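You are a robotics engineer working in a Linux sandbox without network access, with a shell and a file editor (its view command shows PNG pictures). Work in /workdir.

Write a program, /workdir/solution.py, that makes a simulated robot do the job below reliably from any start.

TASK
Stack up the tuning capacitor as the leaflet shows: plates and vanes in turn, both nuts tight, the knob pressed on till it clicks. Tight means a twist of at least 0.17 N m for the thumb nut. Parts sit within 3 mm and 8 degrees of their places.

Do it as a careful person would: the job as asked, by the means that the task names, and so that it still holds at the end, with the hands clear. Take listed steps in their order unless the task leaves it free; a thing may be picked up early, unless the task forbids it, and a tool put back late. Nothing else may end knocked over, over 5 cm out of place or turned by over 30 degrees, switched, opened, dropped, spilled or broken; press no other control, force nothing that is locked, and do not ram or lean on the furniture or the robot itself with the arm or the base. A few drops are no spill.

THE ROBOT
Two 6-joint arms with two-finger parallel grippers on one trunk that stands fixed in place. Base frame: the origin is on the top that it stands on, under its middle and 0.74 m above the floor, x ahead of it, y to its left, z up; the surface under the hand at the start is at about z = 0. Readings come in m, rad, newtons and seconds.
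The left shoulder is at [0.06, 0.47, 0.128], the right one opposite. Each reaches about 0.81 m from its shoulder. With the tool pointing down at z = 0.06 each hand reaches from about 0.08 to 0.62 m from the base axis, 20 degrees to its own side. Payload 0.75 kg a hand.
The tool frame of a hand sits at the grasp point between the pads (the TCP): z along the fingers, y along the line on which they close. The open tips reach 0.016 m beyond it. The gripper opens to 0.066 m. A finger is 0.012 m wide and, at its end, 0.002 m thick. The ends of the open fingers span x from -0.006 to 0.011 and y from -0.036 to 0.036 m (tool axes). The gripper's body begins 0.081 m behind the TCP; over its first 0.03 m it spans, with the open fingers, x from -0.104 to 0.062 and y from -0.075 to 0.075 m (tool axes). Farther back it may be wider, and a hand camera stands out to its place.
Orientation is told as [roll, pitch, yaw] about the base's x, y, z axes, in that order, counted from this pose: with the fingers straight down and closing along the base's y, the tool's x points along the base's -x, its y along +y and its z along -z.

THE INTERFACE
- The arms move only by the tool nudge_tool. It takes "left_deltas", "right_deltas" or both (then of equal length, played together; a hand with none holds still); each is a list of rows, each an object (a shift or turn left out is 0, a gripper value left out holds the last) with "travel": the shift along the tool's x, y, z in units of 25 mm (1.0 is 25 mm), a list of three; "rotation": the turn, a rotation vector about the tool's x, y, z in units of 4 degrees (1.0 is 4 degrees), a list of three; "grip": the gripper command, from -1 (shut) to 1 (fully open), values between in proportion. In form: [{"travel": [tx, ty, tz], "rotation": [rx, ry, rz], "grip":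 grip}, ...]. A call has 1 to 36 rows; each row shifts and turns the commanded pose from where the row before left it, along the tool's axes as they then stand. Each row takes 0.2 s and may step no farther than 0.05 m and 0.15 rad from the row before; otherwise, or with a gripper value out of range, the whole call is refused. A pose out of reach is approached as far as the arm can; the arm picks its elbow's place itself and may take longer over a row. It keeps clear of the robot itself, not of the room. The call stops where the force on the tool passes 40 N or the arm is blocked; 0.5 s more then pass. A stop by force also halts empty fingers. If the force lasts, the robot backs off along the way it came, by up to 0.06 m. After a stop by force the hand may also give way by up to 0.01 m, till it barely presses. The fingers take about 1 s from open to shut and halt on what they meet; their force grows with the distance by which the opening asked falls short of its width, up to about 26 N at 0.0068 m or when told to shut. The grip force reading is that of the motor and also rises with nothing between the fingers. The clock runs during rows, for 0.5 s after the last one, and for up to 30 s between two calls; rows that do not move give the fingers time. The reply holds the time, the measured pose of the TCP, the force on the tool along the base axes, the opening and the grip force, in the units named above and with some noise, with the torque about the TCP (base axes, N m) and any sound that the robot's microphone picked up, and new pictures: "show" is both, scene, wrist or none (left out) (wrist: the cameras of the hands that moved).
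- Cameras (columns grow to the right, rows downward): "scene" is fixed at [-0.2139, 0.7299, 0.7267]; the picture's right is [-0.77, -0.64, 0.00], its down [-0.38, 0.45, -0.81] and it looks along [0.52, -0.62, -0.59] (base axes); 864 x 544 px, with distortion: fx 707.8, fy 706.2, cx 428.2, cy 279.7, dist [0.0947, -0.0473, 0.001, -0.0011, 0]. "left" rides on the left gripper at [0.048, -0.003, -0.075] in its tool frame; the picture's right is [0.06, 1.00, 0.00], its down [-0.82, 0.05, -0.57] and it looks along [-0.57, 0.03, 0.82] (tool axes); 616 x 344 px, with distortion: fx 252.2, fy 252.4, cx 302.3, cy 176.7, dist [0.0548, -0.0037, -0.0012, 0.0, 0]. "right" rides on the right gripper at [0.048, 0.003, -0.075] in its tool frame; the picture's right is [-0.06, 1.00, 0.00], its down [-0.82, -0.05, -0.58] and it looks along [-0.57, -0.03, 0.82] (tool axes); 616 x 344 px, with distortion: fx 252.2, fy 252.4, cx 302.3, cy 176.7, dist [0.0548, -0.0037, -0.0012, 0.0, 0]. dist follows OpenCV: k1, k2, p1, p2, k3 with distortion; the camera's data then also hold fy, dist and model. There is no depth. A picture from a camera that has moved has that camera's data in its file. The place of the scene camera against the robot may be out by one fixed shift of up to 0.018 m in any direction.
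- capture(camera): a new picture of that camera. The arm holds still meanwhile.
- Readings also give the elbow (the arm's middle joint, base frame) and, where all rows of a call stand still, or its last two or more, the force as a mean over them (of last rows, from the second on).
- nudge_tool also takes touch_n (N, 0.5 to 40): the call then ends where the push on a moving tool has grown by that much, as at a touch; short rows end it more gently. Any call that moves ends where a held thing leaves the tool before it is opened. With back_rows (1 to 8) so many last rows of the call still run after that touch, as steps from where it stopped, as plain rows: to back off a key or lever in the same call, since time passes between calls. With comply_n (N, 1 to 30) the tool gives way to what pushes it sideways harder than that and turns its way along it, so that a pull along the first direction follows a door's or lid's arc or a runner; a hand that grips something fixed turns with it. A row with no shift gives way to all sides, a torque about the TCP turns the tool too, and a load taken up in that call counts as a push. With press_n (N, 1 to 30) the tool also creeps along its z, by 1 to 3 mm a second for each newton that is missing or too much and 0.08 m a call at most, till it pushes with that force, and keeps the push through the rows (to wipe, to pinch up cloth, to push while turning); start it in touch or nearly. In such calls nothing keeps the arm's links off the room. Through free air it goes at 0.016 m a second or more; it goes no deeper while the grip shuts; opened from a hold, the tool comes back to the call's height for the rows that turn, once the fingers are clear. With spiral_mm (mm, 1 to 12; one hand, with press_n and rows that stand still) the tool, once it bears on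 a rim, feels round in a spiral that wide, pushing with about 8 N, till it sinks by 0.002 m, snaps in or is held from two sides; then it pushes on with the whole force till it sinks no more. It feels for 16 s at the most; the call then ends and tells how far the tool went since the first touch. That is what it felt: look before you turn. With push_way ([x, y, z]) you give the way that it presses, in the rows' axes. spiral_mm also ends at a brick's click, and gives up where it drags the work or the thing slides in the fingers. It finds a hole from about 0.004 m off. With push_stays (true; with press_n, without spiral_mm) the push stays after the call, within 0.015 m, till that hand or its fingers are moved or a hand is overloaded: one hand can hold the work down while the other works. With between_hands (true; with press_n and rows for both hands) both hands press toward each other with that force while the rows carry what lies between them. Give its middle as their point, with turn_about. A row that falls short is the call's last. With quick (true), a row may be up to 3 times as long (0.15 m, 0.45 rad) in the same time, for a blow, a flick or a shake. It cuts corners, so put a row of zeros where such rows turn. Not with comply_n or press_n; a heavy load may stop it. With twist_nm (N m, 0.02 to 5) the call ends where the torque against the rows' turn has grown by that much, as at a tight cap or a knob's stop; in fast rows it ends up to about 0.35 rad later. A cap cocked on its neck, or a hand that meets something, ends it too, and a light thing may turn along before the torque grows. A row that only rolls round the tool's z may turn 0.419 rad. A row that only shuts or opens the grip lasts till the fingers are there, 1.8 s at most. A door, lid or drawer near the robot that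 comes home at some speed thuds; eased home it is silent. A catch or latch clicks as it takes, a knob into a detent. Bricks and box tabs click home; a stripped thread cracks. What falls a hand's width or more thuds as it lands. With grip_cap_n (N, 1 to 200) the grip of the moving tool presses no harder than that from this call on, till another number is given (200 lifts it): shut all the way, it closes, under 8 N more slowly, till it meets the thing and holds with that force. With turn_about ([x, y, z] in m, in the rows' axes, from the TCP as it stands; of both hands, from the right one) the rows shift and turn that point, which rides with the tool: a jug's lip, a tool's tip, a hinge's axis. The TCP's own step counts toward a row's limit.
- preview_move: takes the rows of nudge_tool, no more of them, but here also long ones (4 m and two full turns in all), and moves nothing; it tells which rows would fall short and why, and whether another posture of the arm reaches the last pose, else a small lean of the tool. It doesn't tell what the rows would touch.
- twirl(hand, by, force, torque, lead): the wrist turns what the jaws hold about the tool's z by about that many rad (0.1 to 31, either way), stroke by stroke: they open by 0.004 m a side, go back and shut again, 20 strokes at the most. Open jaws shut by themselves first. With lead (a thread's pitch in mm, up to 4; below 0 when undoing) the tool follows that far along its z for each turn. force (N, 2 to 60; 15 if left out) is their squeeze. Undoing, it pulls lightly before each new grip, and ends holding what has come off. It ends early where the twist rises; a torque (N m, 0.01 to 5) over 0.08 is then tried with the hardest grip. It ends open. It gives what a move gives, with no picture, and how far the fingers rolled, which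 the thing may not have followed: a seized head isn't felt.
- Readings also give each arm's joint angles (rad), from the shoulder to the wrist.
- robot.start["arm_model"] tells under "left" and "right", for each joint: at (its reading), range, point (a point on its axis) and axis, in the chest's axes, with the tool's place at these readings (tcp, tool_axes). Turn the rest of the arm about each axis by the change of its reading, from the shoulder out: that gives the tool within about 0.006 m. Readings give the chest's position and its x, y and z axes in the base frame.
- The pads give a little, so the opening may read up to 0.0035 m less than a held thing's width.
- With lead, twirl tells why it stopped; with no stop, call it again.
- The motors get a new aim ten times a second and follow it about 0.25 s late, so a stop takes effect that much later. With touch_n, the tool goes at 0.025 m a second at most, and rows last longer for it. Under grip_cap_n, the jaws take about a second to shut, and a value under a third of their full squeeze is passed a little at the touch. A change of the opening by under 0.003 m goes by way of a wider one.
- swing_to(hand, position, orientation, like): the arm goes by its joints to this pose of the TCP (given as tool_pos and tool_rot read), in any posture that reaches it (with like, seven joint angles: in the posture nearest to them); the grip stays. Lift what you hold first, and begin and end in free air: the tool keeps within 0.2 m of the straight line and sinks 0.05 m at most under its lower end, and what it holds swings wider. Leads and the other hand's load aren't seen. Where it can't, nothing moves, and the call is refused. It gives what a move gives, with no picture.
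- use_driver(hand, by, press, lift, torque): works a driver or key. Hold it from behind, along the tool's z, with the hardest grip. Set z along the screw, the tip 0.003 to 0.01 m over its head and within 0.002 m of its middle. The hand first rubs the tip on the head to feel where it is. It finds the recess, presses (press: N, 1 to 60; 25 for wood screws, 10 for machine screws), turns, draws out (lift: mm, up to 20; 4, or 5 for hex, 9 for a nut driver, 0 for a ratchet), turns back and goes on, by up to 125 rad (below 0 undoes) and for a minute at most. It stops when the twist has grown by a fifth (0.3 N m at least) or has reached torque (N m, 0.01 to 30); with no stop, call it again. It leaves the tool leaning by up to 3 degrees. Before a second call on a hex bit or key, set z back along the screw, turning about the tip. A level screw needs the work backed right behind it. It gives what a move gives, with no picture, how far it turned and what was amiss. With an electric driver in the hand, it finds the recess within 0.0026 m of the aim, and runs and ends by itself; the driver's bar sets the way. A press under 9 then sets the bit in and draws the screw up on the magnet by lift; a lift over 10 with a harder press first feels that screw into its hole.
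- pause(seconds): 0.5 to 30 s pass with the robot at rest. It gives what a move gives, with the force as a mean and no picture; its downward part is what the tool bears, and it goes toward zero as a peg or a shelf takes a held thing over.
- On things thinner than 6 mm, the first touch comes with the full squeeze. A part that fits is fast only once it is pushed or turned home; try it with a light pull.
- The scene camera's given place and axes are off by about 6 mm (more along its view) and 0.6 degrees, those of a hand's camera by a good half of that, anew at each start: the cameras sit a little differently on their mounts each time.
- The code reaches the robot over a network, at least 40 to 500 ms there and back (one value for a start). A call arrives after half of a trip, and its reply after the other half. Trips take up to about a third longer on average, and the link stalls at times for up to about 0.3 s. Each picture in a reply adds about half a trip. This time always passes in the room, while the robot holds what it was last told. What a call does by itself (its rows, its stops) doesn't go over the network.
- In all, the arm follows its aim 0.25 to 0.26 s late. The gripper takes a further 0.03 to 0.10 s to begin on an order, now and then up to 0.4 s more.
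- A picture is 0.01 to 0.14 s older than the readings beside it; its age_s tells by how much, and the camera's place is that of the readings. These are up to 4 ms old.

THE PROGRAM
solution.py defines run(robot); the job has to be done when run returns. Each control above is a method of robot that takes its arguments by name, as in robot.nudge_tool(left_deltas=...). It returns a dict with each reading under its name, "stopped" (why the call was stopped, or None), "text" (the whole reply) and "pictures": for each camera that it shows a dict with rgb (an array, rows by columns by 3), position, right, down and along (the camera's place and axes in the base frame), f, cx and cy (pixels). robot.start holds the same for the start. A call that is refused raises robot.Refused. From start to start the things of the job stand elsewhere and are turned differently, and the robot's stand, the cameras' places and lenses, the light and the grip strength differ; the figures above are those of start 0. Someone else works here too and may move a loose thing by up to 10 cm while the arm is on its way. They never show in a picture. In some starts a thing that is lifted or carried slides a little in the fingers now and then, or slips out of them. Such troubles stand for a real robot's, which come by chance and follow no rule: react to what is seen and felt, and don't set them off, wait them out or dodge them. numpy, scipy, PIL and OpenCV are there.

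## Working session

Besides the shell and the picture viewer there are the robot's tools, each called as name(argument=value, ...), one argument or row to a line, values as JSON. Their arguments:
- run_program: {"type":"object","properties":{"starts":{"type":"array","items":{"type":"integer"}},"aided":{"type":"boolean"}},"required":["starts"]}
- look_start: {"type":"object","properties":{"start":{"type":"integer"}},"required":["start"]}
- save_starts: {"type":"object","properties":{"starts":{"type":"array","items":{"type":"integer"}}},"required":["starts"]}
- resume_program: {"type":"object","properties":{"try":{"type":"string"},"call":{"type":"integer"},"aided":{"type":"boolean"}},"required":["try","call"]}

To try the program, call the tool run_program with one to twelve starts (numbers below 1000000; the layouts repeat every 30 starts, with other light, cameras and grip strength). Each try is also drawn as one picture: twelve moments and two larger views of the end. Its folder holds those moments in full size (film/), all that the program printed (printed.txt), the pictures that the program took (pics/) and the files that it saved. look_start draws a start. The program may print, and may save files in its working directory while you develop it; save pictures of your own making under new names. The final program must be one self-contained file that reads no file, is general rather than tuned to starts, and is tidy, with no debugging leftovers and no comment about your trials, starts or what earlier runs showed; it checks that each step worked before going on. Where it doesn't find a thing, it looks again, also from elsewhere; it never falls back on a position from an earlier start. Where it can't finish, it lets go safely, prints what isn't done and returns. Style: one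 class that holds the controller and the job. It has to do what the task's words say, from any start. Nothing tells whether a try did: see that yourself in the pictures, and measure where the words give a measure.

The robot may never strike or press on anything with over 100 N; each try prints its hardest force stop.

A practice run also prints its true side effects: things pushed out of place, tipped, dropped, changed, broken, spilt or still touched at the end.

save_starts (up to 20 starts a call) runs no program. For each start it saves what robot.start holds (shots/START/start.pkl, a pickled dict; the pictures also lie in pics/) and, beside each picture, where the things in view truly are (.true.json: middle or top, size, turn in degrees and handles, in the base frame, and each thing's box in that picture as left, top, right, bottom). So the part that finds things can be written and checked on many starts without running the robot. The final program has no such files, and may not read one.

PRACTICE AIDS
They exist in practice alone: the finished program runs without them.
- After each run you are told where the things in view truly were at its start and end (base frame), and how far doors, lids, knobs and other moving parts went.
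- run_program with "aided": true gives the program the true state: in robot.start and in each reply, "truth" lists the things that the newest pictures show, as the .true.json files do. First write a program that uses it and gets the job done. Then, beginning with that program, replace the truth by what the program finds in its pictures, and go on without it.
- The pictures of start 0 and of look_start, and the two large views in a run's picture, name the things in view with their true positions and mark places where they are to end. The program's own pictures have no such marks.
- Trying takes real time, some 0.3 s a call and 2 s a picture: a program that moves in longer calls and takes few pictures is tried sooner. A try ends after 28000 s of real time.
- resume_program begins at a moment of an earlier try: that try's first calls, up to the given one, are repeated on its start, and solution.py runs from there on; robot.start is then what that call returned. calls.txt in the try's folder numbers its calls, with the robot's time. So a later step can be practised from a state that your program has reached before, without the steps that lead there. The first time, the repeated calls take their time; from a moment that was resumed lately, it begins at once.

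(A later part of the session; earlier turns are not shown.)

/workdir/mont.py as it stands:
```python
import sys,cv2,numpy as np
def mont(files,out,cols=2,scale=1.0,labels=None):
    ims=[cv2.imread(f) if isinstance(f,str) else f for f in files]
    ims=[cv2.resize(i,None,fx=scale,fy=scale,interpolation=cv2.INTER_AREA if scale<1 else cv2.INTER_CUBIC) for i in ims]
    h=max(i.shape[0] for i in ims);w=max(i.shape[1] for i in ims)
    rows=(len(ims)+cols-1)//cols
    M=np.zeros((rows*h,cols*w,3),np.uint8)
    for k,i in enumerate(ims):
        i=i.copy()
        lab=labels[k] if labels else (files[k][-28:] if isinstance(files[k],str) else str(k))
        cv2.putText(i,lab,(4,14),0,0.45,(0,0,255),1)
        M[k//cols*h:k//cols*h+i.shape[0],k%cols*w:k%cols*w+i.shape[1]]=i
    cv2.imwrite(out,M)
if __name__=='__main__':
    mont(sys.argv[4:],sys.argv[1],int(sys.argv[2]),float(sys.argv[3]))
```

```bash
cd /workdir && ls -la . src exp runs && cat src/a_geom.py
```

```text
.:
total 60
drwxr-xr-x  9 agent agent 4096 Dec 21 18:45 .
drwxr-xr-x 22 root  root  4096 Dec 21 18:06 ..
-rw-r--r--  1 agent agent 2764 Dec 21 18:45 dev.py
drwxr-xr-x  2 agent agent 4096 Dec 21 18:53 exp
-rw-r--r--  1 agent agent  489 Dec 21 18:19 kin.py
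-rw-r--r--  1 agent agent  796 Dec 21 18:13 mont.py
drwxr-xr-x  2 agent agent 4096 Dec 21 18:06 pics
drwxr-xr-x  8 agent agent 4096 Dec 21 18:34 runs
drwxr-xr-x 32 agent agent 4096 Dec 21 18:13 shots
-rw-r--r--  1 agent agent 6808 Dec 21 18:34 solution.py
drwxr-xr-x  2 agent agent 4096 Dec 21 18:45 src
drwxr-xr-x  3 agent agent 4096 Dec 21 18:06 start0
drwxr-xr-x  2 agent agent 4096 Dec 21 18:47 tmp

exp:
total 72
drwxr-xr-x 2 agent agent 4096 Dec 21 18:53 .
drwxr-xr-x 9 agent agent 4096 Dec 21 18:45 ..
-rw-r--r-- 1 agent agent 4474 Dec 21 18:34 core.py
-rw-r--r-- 1 agent agent 1754 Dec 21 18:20 e2.py
-rw-r--r-- 1 agent agent 2334 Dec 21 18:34 e3.py
-rw-r--r-- 1 agent agent  794 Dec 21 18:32 fit1.py
-rw-r--r-- 1 agent agent 1373 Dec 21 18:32 fit2.py
-rw-r--r-- 1 agent agent 1862 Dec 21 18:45 fit3.py
-rw-r--r-- 1 agent agent 2952 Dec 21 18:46 fit4.py
-rw-r--r-- 1 agent agent  499 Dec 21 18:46 fit5.py
-rw-r--r-- 1 agent agent 2068 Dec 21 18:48 fit6.py
-rw-r--r-- 1 agent agent 2938 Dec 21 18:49 fit7.py
-rw-r--r-- 1 agent agent  930 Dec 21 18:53 reg.py
-rw-r--r-- 1 agent agent 1182 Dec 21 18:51 top.py
-rw-r--r-- 1 agent agent 8819 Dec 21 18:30 vis0.py

runs:
total 32
drwxr-xr-x 8 agent agent 4096 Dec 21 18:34 .
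drwxr-xr-x 9 agent agent 4096 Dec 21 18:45 ..
drwxr-xr-x 4 agent agent 4096 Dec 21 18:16 003_start3
drwxr-xr-x 3 agent agent 4096 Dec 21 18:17 004_start1
drwxr-xr-x 4 agent agent 4096 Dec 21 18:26 005_start3
drwxr-xr-x 4 agent agent 4096 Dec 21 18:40 006_start12
drwxr-xr-x 4 agent agent 4096 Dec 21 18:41 006_start20
drwxr-xr-x 4 agent agent 4096 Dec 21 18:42 006_start22

src:
total 24
drwxr-xr-x 2 agent agent 4096 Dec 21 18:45 .
drwxr-xr-x 9 agent agent 4096 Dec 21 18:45 ..
-rw-r--r-- 1 agent agent 1805 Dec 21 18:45 a_geom.py
-rw-r--r-- 1 agent agent 3865 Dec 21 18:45 b_shape.py
-rw-r--r-- 1 agent agent 7879 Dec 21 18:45 c_view.py
"""Stacks up the tuning capacitor: plates and vanes in turn, end plate, collar, two thumb nuts, knob."""
import cv2
import numpy as np
from scipy.spatial.transform import Rotation

MM = 1e-3
DEG = np.pi / 180
UP = np.array([0.0, 0.0, 1.0])
DOWN = np.diag([-1.0, 1.0, -1.0])


# ---------------------------------------------------------------- poses (4 x 4 matrices)

def pose(rot=None, pos=(0, 0, 0)):
    out = np.eye(4)
    out[:3, 3] = pos
    if rot is not None:
        out[:3, :3] = rot
    return out


def shift(x=0.0, y=0.0, z=0.0):
    return pose(None, (x, y, z))


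def inv(T):
    return pose(T[:3, :3].T, -T[:3, :3].T @ T[:3, 3])


def apply(T, points):
    return np.asarray(points, float) @ T[:3, :3].T + T[:3, 3]


def turn(vector):
    return cv2.Rodrigues(np.asarray(vector, float))[0]


def turn_of(rot):
    return Rotation.from_matrix(rot[:3, :3]).as_rotvec()


def rot_y(angle):
    c, s = np.cos(angle), np.sin(angle)
    return np.array([[c, 0, s], [0, 1, 0], [-s, 0, c]])


def rot_z(angle):
    c, s = np.cos(angle), np.sin(angle)
    return np.array([[c, -s, 0], [s, c, 0], [0, 0, 1]])


def twist(v):
    return pose(turn(v[3:]), v[:3])


def twist_of(T):
    return np.r_[T[:3, 3], turn_of(T)]


def flat(x, y, yaw, z=0.0):
    return pose(rot_z(yaw), (x, y, z))


def yaw_of(T):
    return np.arctan2(T[1, 0] - T[0, 1], T[0, 0] + T[1, 1])


def tilt_of(T):
    return np.arccos(np.clip(T[2, 2], -1, 1))


def wrap(angle):
    return (angle + np.pi) % (2 * np.pi) - np.pi


def norm(v):
    return float(np.linalg.norm(v))


def unit(v):
    return np.asarray(v, float) / max(norm(v), 1e-12)


def align(a, b):
    """The smallest rotation that takes direction a to direction b."""
    axis = np.cross(a, b)
    return turn(unit(axis) * np.arctan2(norm(axis), np.dot(a, b)))
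```

```bash
cd /workdir && cat src/b_shape.py src/c_view.py dev.py
```

```text
# ---------------------------------------------------------------- edge models of the parts

def line(a, b, n):
    a, b = np.array(a, float), np.array(b, float)
    return a + ((np.arange(n) + 0.5) / n)[:, None] * (b - a), np.tile(unit(b - a), (n, 1))


def arc(centre, radius, n, a0=0.0, a1=2 * np.pi):
    a = a0 + (a1 - a0) * (np.arange(n) + 0.5) / n
    return centre + radius * np.c_[np.cos(a), np.sin(a)], np.sign(a1 - a0) * np.c_[-np.sin(a), np.cos(a)]


def rectangle(x0, x1, y0, y1, n, m):
    return [line((x0, y0), (x1, y0), n), line((x1, y0), (x1, y1), m),
            line((x1, y1), (x0, y1), n), line((x0, y1), (x0, y0), m)]


def within(x0, x1, y0, y1):
    return lambda x, y: np.minimum(np.minimum(x - x0, x1 - x), np.minimum(y - y0, y1 - y))


class Shape:
    """Edges of a body made of slabs and upright rods; built in mm, asked in m."""

    def __init__(self):
        self.edges = np.zeros((0, 10))
        self.slabs = []
        self.rods = []

    def rim(self, curves, z, facing=0):
        for points, tangents in curves:
            zero = np.zeros(len(points))
            self.edges = np.vstack([self.edges, np.c_[points, zero + z, tangents, zero, tangents[:, 1],
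                                                      -tangents[:, 0], zero, zero + facing]])

    def upright(self, x, y, z0, z1, n):
        points = line((x, y, z0), (x, y, z1), n)
        self.edges = np.vstack([self.edges, np.c_[points[0], points[1], np.zeros((n, 4))]])

    def slab(self, curves, z0, z1, inside):
        self.rim(curves, z1, 1)
        self.rim(curves, z0, -1)
        self.slabs.append((z0, z1, inside))

    def rod(self, centre, radius, z0, z1, n, m):
        if n:
            self.rim([arc(centre, radius, n)], z1, 1)
            self.rim([arc(centre, radius, n)], z0, -1)
        self.rods.append((*centre, radius, z0, z1, m))

    def outline(self, eye):
        """Edge points, their tangents, and which of them can be seen from eye."""
        e = eye / MM
        to_eye = e - self.edges[:, :3]
        facing = self.edges[:, 9]
        seen = [((self.edges[:, 6:9] * to_eye).sum(1) > 0) | (facing * to_eye[:, 2] > 0) | (facing == 0)]
        points, tangents = [self.edges[:, :3]], [self.edges[:, 3:6]]
        for x, y, radius, z0, z1, m in self.rods:
            distance = max(np.hypot(e[0] - x, e[1] - y), 1e-6)
            for side in (-1, 1):
                a = np.arctan2(e[1] - y, e[0] - x) + side * np.arccos(min(1, radius / distance))
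                foot = (x + radius * np.cos(a), y + radius * np.sin(a))
                p, t = line((*foot, z0), (*foot, z1), m)
                points.append(p)
                tangents.append(t)
                seen.append(np.full(m, distance > radius))
        points = np.vstack(points) * MM
        return points, np.vstack(tangents), np.concatenate(seen) & ~self.hides(points, eye)

    def hides(self, points, eye, margin=-0.05):
        """Which points the body covers from eye, when it is grown by margin (mm)."""
        p = points / MM
        d = eye / MM - p
        d[np.abs(d[:, 2]) < 1e-6, 2] = 1e-6
        hidden = np.zeros(len(p), bool)
        for z0, z1, inside in self.slabs:
            for z in (z0 + 0.1, (z0 + z1) / 2, z1 - 0.1):
                t = (z - p[:, 2]) / d[:, 2]
                hidden |= (t > 0) & (t < 1) & (inside(p[:, 0] + t * d[:, 0], p[:, 1] + t * d[:, 1]) > -margin)
        for x, y, radius, z0, z1, _ in self.rods:
            ta, tb = (z0 + 0.1 - p[:, 2]) / d[:, 2], (z1 - 0.1 - p[:, 2]) / d[:, 2]
            low, high = np.maximum(np.minimum(ta, tb), 0), np.minimum(np.maximum(ta, tb), 1)
            o = p[:, :2] - (x, y)
            t = np.clip(-(o * d[:, :2]).sum(1) / ((d[:, :2] ** 2).sum(1) + 1e-9), low, high)
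            hidden |= (high > low) & (np.hypot(*(o + t[:, None] * d[:, :2]).T) < radius + margin)
        return hidden


# ---------------------------------------------------------------- pictures and fitting of edge models

class Fit:
    """A fitted pose in the camera's frame, the share of its edges that were found, and their number."""

    def __init__(self, T, score, count, information=None):
        self.T, self.score, self.count, self.information = T, score, count, information


class View:
    """One picture with its camera's data."""

    def __init__(self, picture):
        self.rgb = np.ascontiguousarray(picture['rgb'], np.uint8)
        self.image = self.rgb.astype(np.float32)
        self.f = np.array([picture['f'], picture.get('fy', picture['f'])], float)
        self.c = np.array([picture['cx'], picture['cy']], float)
        self.k = np.array(picture.get('dist', np.zeros(5)), float)
        u, _, vt = np.linalg.svd(np.array([picture['right'], picture['down'], picture['along']], float).T)
        self.T = pose(u @ vt, picture['position'])
        self.clear = np.zeros(self.rgb.shape[:2], np.uint8)
        self.clear[4:-3, 3:-3] = 1
        self.responses = None

    def project(self, points):
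        z = np.maximum(points[..., 2], 1e-3)
        x, y = points[..., 0] / z, points[..., 1] / z
        r = np.minimum(x * x + y * y, 2.5)
        k1, k2, p1, p2, k3 = self.k
        g = 1 + r * (k1 + r * (k2 + r * k3))
        return np.stack([x * g + 2 * p1 * x * y + p2 * (r + 2 * x * x),
                         y * g + p1 * (r + 2 * y * y) + 2 * p2 * x * y], -1) * self.f + self.c

    def ray(self, pixel):
        K = np.array([[self.f[0], 0, self.c[0]], [0, self.f[1], self.c[1]], [0, 0, 1]])
        return np.r_[cv2.undistortPoints(np.array(pixel, float).reshape(1, 1, 2), K, self.k).ravel(), 1]

    def shows(self, pixels):
        h, w = self.clear.shape
        p = np.clip(np.rint(pixels), 0, (w - 1, h - 1)).astype(int)
        return self.clear[p[..., 1], p[..., 0]] > 0

    def seen_edges(self, shape, T, covers=()):
        """The edge points of shape at T that nothing hides, with their pixels and normals."""
        points, tangents, seen = shape.outline(inv(T)[:3, 3])
        placed = apply(T, points)
        for other, where in covers:
            back = inv(where)
            seen &= ~other.hides(apply(back, placed), back[:3, 3], 0.6)
        pixels = self.project(placed)
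        seen &= self.shows(pixels) & (placed[:, 2] > 0.02)
        along = self.project(placed + tangents @ T[:3, :3].T * 1e-4) - pixels
        along /= np.linalg.norm(along, axis=1)[:, None] + 1e-9
        return seen, points[seen], pixels[seen], np.c_[along[seen, 1], -along[seen, 0]]

    def find_edges(self, pixels, normals, reach, spread):
        """Distance along each normal to the likeliest edge, and that edge's contrast (0: none)."""
        s = np.arange(-reach - 1, reach + 1.01, 0.5)
        profiles = []
        for side in (-1, 0, 1):
            grid = pixels[:, None] + normals[:, None] * s[None, :, None] + side * (normals[:, ::-1] * (1, -1))[:, None]
            grid = grid.astype(np.float32)
            profiles.append(cv2.remap(self.image, grid[..., 0], grid[..., 1], cv2.INTER_CUBIC,
                                      borderMode=cv2.BORDER_REPLICATE))
        mean = sum(profiles) / 3
        across = contrast(mean[:, 2:] - mean[:, :-2])
        sideways = contrast(profiles[2] - profiles[0])[:, 2:-2] / 2
        a, b, c = across[:, :-2], across[:, 1:-1], across[:, 2:]
        s = s[2:-2]
        merit = ((b >= a) & (b > c) & (b > 3) & (sideways < 0.6 * b)) * np.sqrt(b) * np.exp(-0.5 * (s / spread) ** 2)
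        i = merit.argmax(1)
        k = np.arange(len(pixels))
        a, b, c = a[k, i], b[k, i], c[k, i]
        offset = s[i] + np.clip(0.25 * (a - c) / np.minimum(a - 2 * b + c, -1e-6), -0.3, 0.3)
        return offset, b * (merit[k, i] > 0)

    def fit(self, shape, T, sigma, reaches=(4, 3, 2, 2, 1.5), covers=(), prior=None):
        """Fits the pose T (camera frame); sigma tells how far it may stray from prior, in the body's axes."""
        prior = T if prior is None else prior
        stiffness = np.diag(1 / np.asarray(sigma, float) ** 2)
        information = stiffness
        for reach in reaches:
            _, points, pixels, normals = self.seen_edges(shape, T, covers)
            if len(points) < 8:
                return Fit(T, 0.0, 0, stiffness)
            offset, strength = self.find_edges(pixels, normals, np.ceil(reach), 0.6 * reach)
            steps = np.array([self.project(apply(T @ twist(d), points)) for d in np.eye(6) * 1e-5])
            J = ((steps - pixels) * normals).sum(2).T / 1e-5
            stray = twist_of(inv(prior) @ T)
            x = np.zeros(6)
            for scale in (0.6 * reach, 0.35 * reach, 0.25 * reach):
                w = np.minimum(strength / 15, 1) / (1 + ((offset - J @ x) / scale) ** 2) ** 2 / (0.4 + scale) ** 2
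                information = J.T @ (w[:, None] * J) + stiffness
                x = np.linalg.solve(information, J.T @ (w * offset) - stiffness @ stray)
            T = T @ twist(x)
        _, points, pixels, normals = self.seen_edges(shape, T, covers)
        if len(points) < 8:
            return Fit(T, 0.0, 0, stiffness)
        offset, strength = self.find_edges(pixels, normals, 2, 1)
        score = np.mean(np.minimum(strength / 8, 1) * np.exp(-0.5 * (offset / 0.7) ** 2))
        return Fit(T, float(score), len(points), information)

    def edge_responses(self):
        """For eight directions: how well each pixel lies on an edge with that normal."""
        if self.responses is None:
            smooth = cv2.GaussianBlur(self.image, (0, 0), 0.8)
            gx, gy = (cv2.Sobel(smooth, cv2.CV_32F, *d, scale=1 / 8) for d in ((1, 0), (0, 1)))
            strengths = [contrast(gx * np.float32(np.cos(a)) + gy * np.float32(np.sin(a)))
                         for a in np.arange(8) * np.pi / 8]
            peak = np.max(strengths, 0)
            crest = peak / (cv2.dilate(peak, np.ones((3, 3))) + 1e-3)
            weight = peak ** 2 / (peak ** 2 + 25) * crest ** 2
            maps = [cv2.GaussianBlur(weight * (s / (peak + 1e-3)) ** 8, (0, 0), 1.2) for s in strengths]
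            maps = np.array([np.minimum(2 * m, 1) for m in maps])
            self.responses = np.where(self.clear > 0, maps - 0.5 * maps.mean(0), 0.15).astype(np.float32)
        return self.responses

    def search(self, shape, guesses, span, keep=4, covers=()):
        """Slides each guessed pose up to span pixels over the picture; gives the best ones, moved there."""
        span = int(np.ceil(span))
        padded = np.pad(self.edge_responses(), ((0, 0), (span, span), (span, span)), constant_values=0.15)
        windows = np.lib.stride_tricks.sliding_window_view(padded, (2 * span + 1, 2 * span + 1), (1, 2))
        found = []
        for T in guesses:
            _, points, pixels, normals = self.seen_edges(shape, T, covers)
            if len(points) < 12:
                continue
            thin = slice(None, None, 1 + len(points) // 200)
            p = np.rint(pixels[thin]).astype(int)
            bins = np.rint(np.arctan2(normals[thin, 1], normals[thin, 0]) / np.pi * 8).astype(int) % 8
            scores = windows[bins, p[:, 1], p[:, 0]].mean(0)
            row, column = np.unravel_index(scores.argmax(), scores.shape)
            middle = apply(T, points).mean(0)
            moved = self.ray(self.project(middle) + (column - span, row - span))
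            found.append((scores[row, column], pose(align(unit(middle), unit(moved))) @ T))
        found.sort(key=lambda item: -item[0])
        return [T for _, T in found[:keep]]


def contrast(difference):
    """Size of a colour difference, with hue counting for more than brightness."""
    grey = (difference[..., 0] + difference[..., 1] + difference[..., 2]) / 3
    hue = sum((difference[..., i] - grey) ** 2 for i in range(3))
    return np.sqrt(grey ** 2 + 2 * hue)

import os; os.environ['OMP_NUM_THREADS']='1'; os.environ['OPENBLAS_NUM_THREADS']='1'
import glob,json,pickle,sys,time
sys.path.insert(0,'/workdir')
from mont import mont
exec(compile(''.join(open(f).read() for f in sorted(glob.glob('/workdir/src/*.py'))),'SRC','exec'))
np.set_printoptions(linewidth=200,suppress=True,precision=4)
def loadpic(path):
    p=json.load(open(path+'.json'));p['rgb']=cv2.imread(path+'.png')[...,::-1].copy();return p
def load(path): return View(loadpic(path))
def runlog(d):
    """log entries with 'files' = {camera: path}"""
    L=pickle.load(open(d+'/log.pkl','rb'));F={c:sorted(f[:-4] for f in glob.glob(f'{d}/pics/*_{c}.png')) for c in('left','right','scene')}
    for c in F: F[c].sort(key=lambda f:int(os.path.basename(f).split('_')[0]))
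    for r in L: r['files']={c:F[c].pop(0) for c in r.get('pictures',{}) if F[c]}
    return L
def draw(v,items,sc=3,crop=True,pad=8):
    im=cv2.resize(v.rgb[...,::-1],None,fx=sc,fy=sc,interpolation=cv2.INTER_CUBIC);A=[]
    for k,(S,T,*cov) in enumerate(items):
        _,_,uv,_=v.seen_edges(S,T,*cov);A.append(uv)
        for u in (uv+.5)*sc-.5: cv2.circle(im,tuple((u*8).round().astype(int)),7,[(255,0,255),(255,255,0),(0,0,255),(255,0,0)][k%4],-1,cv2.LINE_AA,3)
    uv=np.vstack(A) if A else []
    if crop and len(uv):
        a=np.maximum((uv.min(0)-pad)*sc,0).astype(int);b=((uv.max(0)+pad)*sc).astype(int);im=im[a[1]:b[1],a[0]:b[0]]
    return im
def crude(v):
    if v.clear.shape[0]==344: cv2.fillPoly(v.clear,[np.array([(0,165),(232,112),(238,150),(160,344),(0,344)]),np.array([(616,165),(385,112),(378,150),(455,344),(616,344)])],0)
    return v
def joint(V,Ts,make,par,free,reaches=(3,2,2,1.5,1.5,1.5)):
    par=dict(par);Ts=list(Ts)
    for reach in reaches:
        S=make(par);Sk=[make({**par,k:par[k]+.01}) for k in free];H=np.eye(len(free))*1.;g=np.zeros(len(free));R=[]
        for i,v in enumerate(V):
            Ts[i]=T=v.fit(S,Ts[i],[.02]*3+[.3]*3,(reach,)).T
            seen,P,uv,n=v.seen_edges(S,T);off,st=v.find_edges(uv,n,np.ceil(reach),.6*reach);eye=inv(T)[:3,3]
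            J=((np.array([v.project(apply(T@twist(d),P)) for d in np.eye(6)*1e-5])-uv)*n).sum(2).T/1e-5
            K=((np.array([v.project(apply(T,s.outline(eye)[0][seen])) for s in Sk])-uv)*n).sum(2).T/.01
            w=np.minimum(st/15,1)/(1+(off/(.35*reach))**2)**2/.25;A=np.linalg.inv(J.T@(w[:,None]*J)+np.eye(6)*10);B=K.T@(w[:,None]*J)
            H+=K.T@(w[:,None]*K)-B@A@B.T;g+=K.T@(w*off)-B@A@(J.T@(w*off));R.append(off[st>0])
        x=np.linalg.solve(H,g)*1.3
        for k,d in zip(free,x): par[k]+=d
    sd=np.sqrt(np.diag(np.linalg.inv(H)))
    print(' '.join(f'{k}={par[k]:.2f}({s:.2f})' for k,s in zip(free,sd)),'mad',np.median(np.abs(np.concatenate(R))).round(3))
    return par,Ts
```

```bash
cd /workdir && cat exp/core.py exp/fit3.py exp/fit4.py | head -400
```

```text
import numpy as np, pickle
from scipy.spatial.transform import Rotation as Rot
DOWN=np.diag([-1.,1,-1])
def rpy2R(r): return Rot.from_euler('xyz',r).as_matrix()@DOWN
def R2rpy(R): return Rot.from_matrix(R@DOWN).as_euler('xyz')
def Rz(a): c,s=np.cos(a),np.sin(a); return np.array([[c,-s,0],[s,c,0],[0,0,1.]])
def Ry(a): c,s=np.cos(a),np.sin(a); return np.array([[c,0,s],[0,1.,0],[-s,0,c]])
def Rx(a): c,s=np.cos(a),np.sin(a); return np.array([[1.,0,0],[0,c,-s],[0,s,c]])
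SH={'left':np.array([0.06,0.47,0.128]),'right':np.array([0.06,-0.47,0.128])}
SG={'left':np.array([-1,1,1,-1,1,-1.]),'right':np.ones(6)}
UP=np.array([0.05955,0,0.3]);L2=0.3;L3=0.19975
def fk(h,q):
    A=Rz(q[0])@Ry(q[1]);B=A@Ry(q[2]);R=B@Rz(q[3])@Ry(q[4])@Rz(q[5])
    return SH[h]+A@UP+B[:,2]*L2+R[:,2]*L3,R
def ik(h,p,R):
    w=p-L3*R[:,2]-SH[h];q1=np.arctan2(w[1],w[0]);r=np.hypot(w[0],w[1]);d=np.hypot(r,w[2]);L1=np.linalg.norm(UP);de=np.arctan2(UP[0],UP[2])
    c=(d*d-L1*L1-L2*L2)/(2*L1*L2)
    if abs(c)>1: return None
    e=np.arccos(c);q2=np.arctan2(r,w[2])-np.arctan2(L2*np.sin(e),L1+L2*c)-de;q3=e+de
    W=(Rz(q1)@Ry(q2+q3)).T@R
    return np.array([q1,q2,q3,np.arctan2(W[1,2],W[0,2]),np.arccos(np.clip(W[2,2],-1,1)),np.arctan2(W[2,1],-W[2,0])])
def jac(h,q):
    p,R=fk(h,q);J=np.zeros((6,6))
    for i in range(6):
        d=np.zeros(6);d[i]=1e-6;p2,R2=fk(h,q+d);J[:3,i]=(p2-p)/1e-6;J[3:,i]=Rot.from_matrix(R2@R.T).as_rotvec()/1e-6
    return J
class A:
    def __init__(s,robot):
        s.r=robot; s.last=robot.start
        s.cmd={h:s.pose(h) for h in('left','right')}
        s.log=[dict(robot.start,tag='start')];s.tag=''
    def pose(s,h): return np.array(s.last[h+'_tool_pos']),rpy2R(s.last[h+'_tool_rot'])
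    def q(s,h): return np.delete(s.last[h+'_joint angles'],2)*SG[h]
    def rec(s,r,h=None,pr=True):
        s.last=r;s.log.append(dict(r,cmd=dict(s.cmd),tag=s.tag,hand=h))
        if pr and h:
            q,Q=s.pose(h);p,R=s.cmd[h]
            print(len(s.log)-1,s.tag,h,'at',q.round(4),'err',((q-p)*1000).round(1),np.degrees(Rot.from_matrix(Q@R.T).as_rotvec()).round(1),r['stopped'],r.get(h+'_mean force',r[h+'_force']),r[h+'_wrist_torque'],r[h+'_grip_width'],r[h+'_grasp_force'],r.get('sound',''))
        return r
    def swing(s,h,p,R):
        r=s.r.swing_to(hand=h,position=list(map(float,p)),orientation=list(map(float,R2rpy(R))));s.cmd[h]=(np.array(p,float),R);return s.rec(r,h)
    def path(s,h,poses,show='none',grip=None,hold=2,pr=True,**kw):
        rows=[];p0,R0=s.cmd[h]
        for p,R in poses:
            rows.append({'travel':list(R0.T@(p-p0)/0.025),'rotation':list(Rot.from_matrix(R0.T@R).as_rotvec()/np.radians(4))});p0,R0=p,R
        rows+=[{} for _ in range(hold)]
        if grip is not None: rows[0]['grip']=grip
        r=s.r.nudge_tool(**{h+'_deltas':rows,'show':show},**kw);s.cmd[h]=(p0,R0)
        return s.rec(r,h,pr)
    def go(s,h,p,R=None,show='none',step=0.03,**kw):
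        p0,R0=s.cmd[h]; p=np.array(p,float)
        if R is None: R=R0
        if ik(h,p,R) is None: print('UNREACHABLE',p);return
        rv=Rot.from_matrix(R0.T@R).as_rotvec()
        n=max(1,int(np.ceil(max(np.linalg.norm(p-p0)/step,np.linalg.norm(rv)/0.12))))
        return s.path(h,[(p0+(p-p0)*k/n,R0@Rot.from_rotvec(rv*k/n).as_matrix()) for k in range(1,n+1)],show,**kw)
    def grip(s,h,g,**kw):
        return s.rec(s.r.nudge_tool(**{h+'_deltas':[{'grip':g},{},{}]},**kw),h)
    def cap(s,c): 
        r=s.r.capture(camera=c); s.log.append(dict(r,cmd=dict(s.cmd),tag=s.tag,hand=c));return r
    def save(s):
        for r in s.log:
            if 'pictures' in r: r['pictures']={c:{k:v for k,v in p.items() if k!='rgb'} for c,p in r['pictures'].items()}
        pickle.dump(s.log,open('log.pkl','wb'))
def view(target,yaw,pitch,dist,v=-18):
    """tool pose that puts target at dist from the camera, v degrees off the picture's middle"""
    R=Rz(yaw)@Ry(pitch)@DOWN
    a=np.radians(35+v);d=np.array([-np.sin(a),0,np.cos(a)])
    return np.array(target)-R@(np.array([0.048,0,-0.075])+dist*d),R
def gj(a,h,p,R,show='none',rate=0.1,**kw):
    q0=ik(h,*a.cmd[h]);q1=ik(h,np.array(p,float),R)
    if q1 is None or q1[2]<0.45 or abs(q1[5])>3.0 or q1[4]>2.15 or q1[1]<-0.35: return None
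    n=int(max(1,np.ceil(np.abs((q1-q0)/[.6,.6,.6,1,1,1]).sum()/rate*.75),np.ceil(np.linalg.norm(np.array(p)-a.cmd[h][0])/.035)))
    P=[fk(h,q0+(q1-q0)*k/n) for k in range(1,n+1)]
    while len(P)>33: a.path(h,P[:33],hold=0,pr=False);P=P[33:]
    return a.path(h,P,show,pr=False,**kw)
exec(open('dev.py').read())
def base(p):
    S=Shape();b=(-p['bx'],p['bx'],p['by0'],p['by1']);c=(-p['cx'],p['cx'],p['cy0'],p['cy1'])
    S.slab(rectangle(*b,40,30),p['z0'],p['h1'],within(*b));S.slab(rectangle(*c,40,24),p['h1'],p['h2'],within(*c))
    S.rim(rectangle(-p['lx'],p['lx'],p['ly0'],p['ly1'],24,6),p['hl'])
    for s in(-1,1):
        S.rod((s*p['px'],p['py']),p['pr'],p['h2'],p['pz'],12,20)
    S.rod((0,p['sy']),p['sr'],p['sq'],p['sz'],0,12)
    a=p['sa'];S.rim(rectangle(-a,a,p['sy']-a,p['sy']+a,3,3),p['h2'],-1);S.rods.append((0,p['sy'],a,p['h2'],p['sq'],0))
    for sx in(-1,1):
        for sy in(-1,1): S.upright(sx*a,p['sy']+sy*a,p['h2']+3,p['sq']-4,10)
    return S
if __name__=='__main__':
  par=dict(bx=78,by0=-60.4,by1=60.4,z0=2,h1=12,hl=12.2,h2=19,cx=61.6,cy0=-33.85,cy1=37.6,lx=50,ly0=-57.1,ly1=-40.9,px=48,py=13.75,pr=2.9,pz=86.5,sy=-12.24,sr=3,sq=68,sz=96,sa=4)
  S=base(par);V=[];Ts=[];meta=[];t0=time.time()
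  for d in('runs/006_start12','runs/006_start22','runs/006_start20'):
    L=runlog(d);b=[t for t in [r for r in L if r['tag']=='scene'][0]['truth'] if t['name']=='capacitor base'][0];W=flat(*b['centre'][:2],b['yaw']*DEG)
    for r in L:
        if r['tag']=='base' and r['files']:
            v=crude(load(r['files'][r['hand']]));T0=inv(v.T)@W
            G=v.search(S,[T0@twist(np.array([0,0,z,a,b_,y])) for y in(-.04,0,.04) for a in(-.05,0,.05) for b_ in(-.05,0,.05) for z in(-.005,.005)],20,5)
            f=max((v.fit(S,g,[.01]*3+[.1]*3,(5,4,3,2,2,1.5)) for g in G),key=lambda f:f.score)
            V.append(v);Ts.append(f.T);meta.append((d,r,W,f.score))
  print(len(V),time.time()-t0,np.round([m[3] for m in meta],2))
  par,Ts=joint(V,Ts,base,par,['bx','by0','by1','z0','h1','hl','cx','cy0','cy1','lx','ly0','ly1','pr','pz','sy','sr','sa'],(4,3,3,2,2,1.5,1.5,1.5))
  pickle.dump((par,Ts,meta),open('tmp/base3.pkl','wb'))
exec(open('dev.py').read())
def plate(p):
    S=Shape();w=p['w'];r=p['nr'];c=(0,p['ny']);a=np.arcsin((-w-c[1])/r);x=r*np.cos(a);l=p['l']
    cur=[line((-l,-w),(-x,-w),16),arc(c,r,20,np.pi-a,a),line((x,-w),(l,-w),16)]+rectangle(-l,l,-w,w,40,16)[1:]
    S.slab(cur,p['z0'],p['t'],lambda X,Y:np.minimum(within(-l,l,-w,w)(X,Y),np.hypot(X,Y-c[1])-r))
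    for s in(-1,1):
        S.rod((s*p['px'],p['py']),p['br'],p['t'],p['h'],24,3);S.rim([arc((s*p['px'],p['py']),p['hr'],14)],p['h'])
    return S
def vane(p):
    S=Shape();R=p['R'];r=p['r'];e=p['e']
    S.slab([arc((0,0),R,50,-np.pi/2,np.pi/2),line((e,R),(e,r),12),line((e,-r),(e,-R),12)],p['b0'],p['b1'],lambda X,Y:np.minimum(X-e,R-np.hypot(X,Y)))
    S.rod((0,0),r,p['z0'],p['h'],32,3);a=p['a'];S.rim(rectangle(-a,a,-a,a,4,4),p['h'])
    return S
def ring(p):
    S=Shape();S.rod((0,0),p['r'],p['z0'],p['h'],40,4)
    if p['hr']>.5: S.rim([arc((0,0),p['hr'],14)],p['h'])
    return S
def endplate(p):
    S=Shape();b=(-60,60,-p['w'],p['w']);S.slab(rectangle(*b,40,18),p['z0'],p['t'],within(*b))
    for c,r in(((-p['px'],p['py']),p['hr']),((p['px'],p['py']),p['hr']),((0,p['sy']),p['sr'])): S.rim([arc(c,r,12)],p['t'])
    return S
J={'notched plate':(plate,dict(l=58,w=22.5,nr=16,ny=-22.6,z0=2.7,t=4.2,px=48.5,py=.5,br=8,h=12,hr=3.35),['w','nr','ny','z0','t','px','py','br','hr'],(0,0,.006)),
'brass vane':(vane,dict(R=40,r=12,e=0,b0=8.5,b1=10,h=12,a=4.3,z0=0),['r','e','b0','b1','a','z0'],(.014,0,.006)),
'ceramic end plate':(endplate,dict(w=27,z0=0,t=8,px=49,py=14,hr=3.4,sy=-12,sr=3.4),['w','z0','px','py','hr','sy','sr'],(0,0,.004)),
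'thumb nut':(ring,dict(r=12.5,z0=0,h=13,hr=3),['z0','hr'],(0,0,.0065)),
'red collar':(ring,dict(r=9,z0=0,h=10,hr=3.3),['z0','hr'],(0,0,.005)),
'fluted black knob':(ring,dict(r=19,z0=0,h=20,hr=0),['z0'],(0,0,.01))}
out=[]
for name,(make,par,free,c) in J.items():
    if name not in sys.argv[1:] : continue
    S=make(par);V=[];Ts=[];sc=[]
    for d in('runs/006_start12','runs/006_start22','runs/006_start20'):
        for r in runlog(d):
            if r['tag']==name and r['files']:
                t=r['target'];W=flat(*t['centre'][:2],t['yaw']*DEG,t['centre'][2])@shift(*-np.array(c))
                v=crude(load(r['files'][r['hand']]));T0=inv(v.T)@W;tl=t['tilt']*DEG
                tilts=[(0,0)] if tl<.03 else [(tl*np.cos(a),tl*np.sin(a)) for a in np.arange(12)*np.pi/6]
                G=v.search(S,[T0@twist(np.array([0,0,z,a,b_,y])) for y in(-.04,0,.04) for a,b_ in tilts for z in(-.008,-.003,.003,.008)],30,5)
                f=max((v.fit(S,g,[.01]*3+[.1]*3,(5,4,3,2,2,1.5)) for g in G),key=lambda f:f.score);sc.append(f.score)
                if f.score>.45: V.append(v);Ts.append(f.T)
    print(name,np.round(sc,2))
    if not V: continue
    par,Ts=joint(V,Ts,make,par,free,(3,3,2,2,1.5,1.5,1.5))
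    for i in(1,2): out.append(cv2.resize(draw(V[i],[(make(par),Ts[i])],4),None,fx=1,fy=1)[:420,:560])
if out: mont(out,f'tmp/m{len(sys.argv)}.png',4,1)
```

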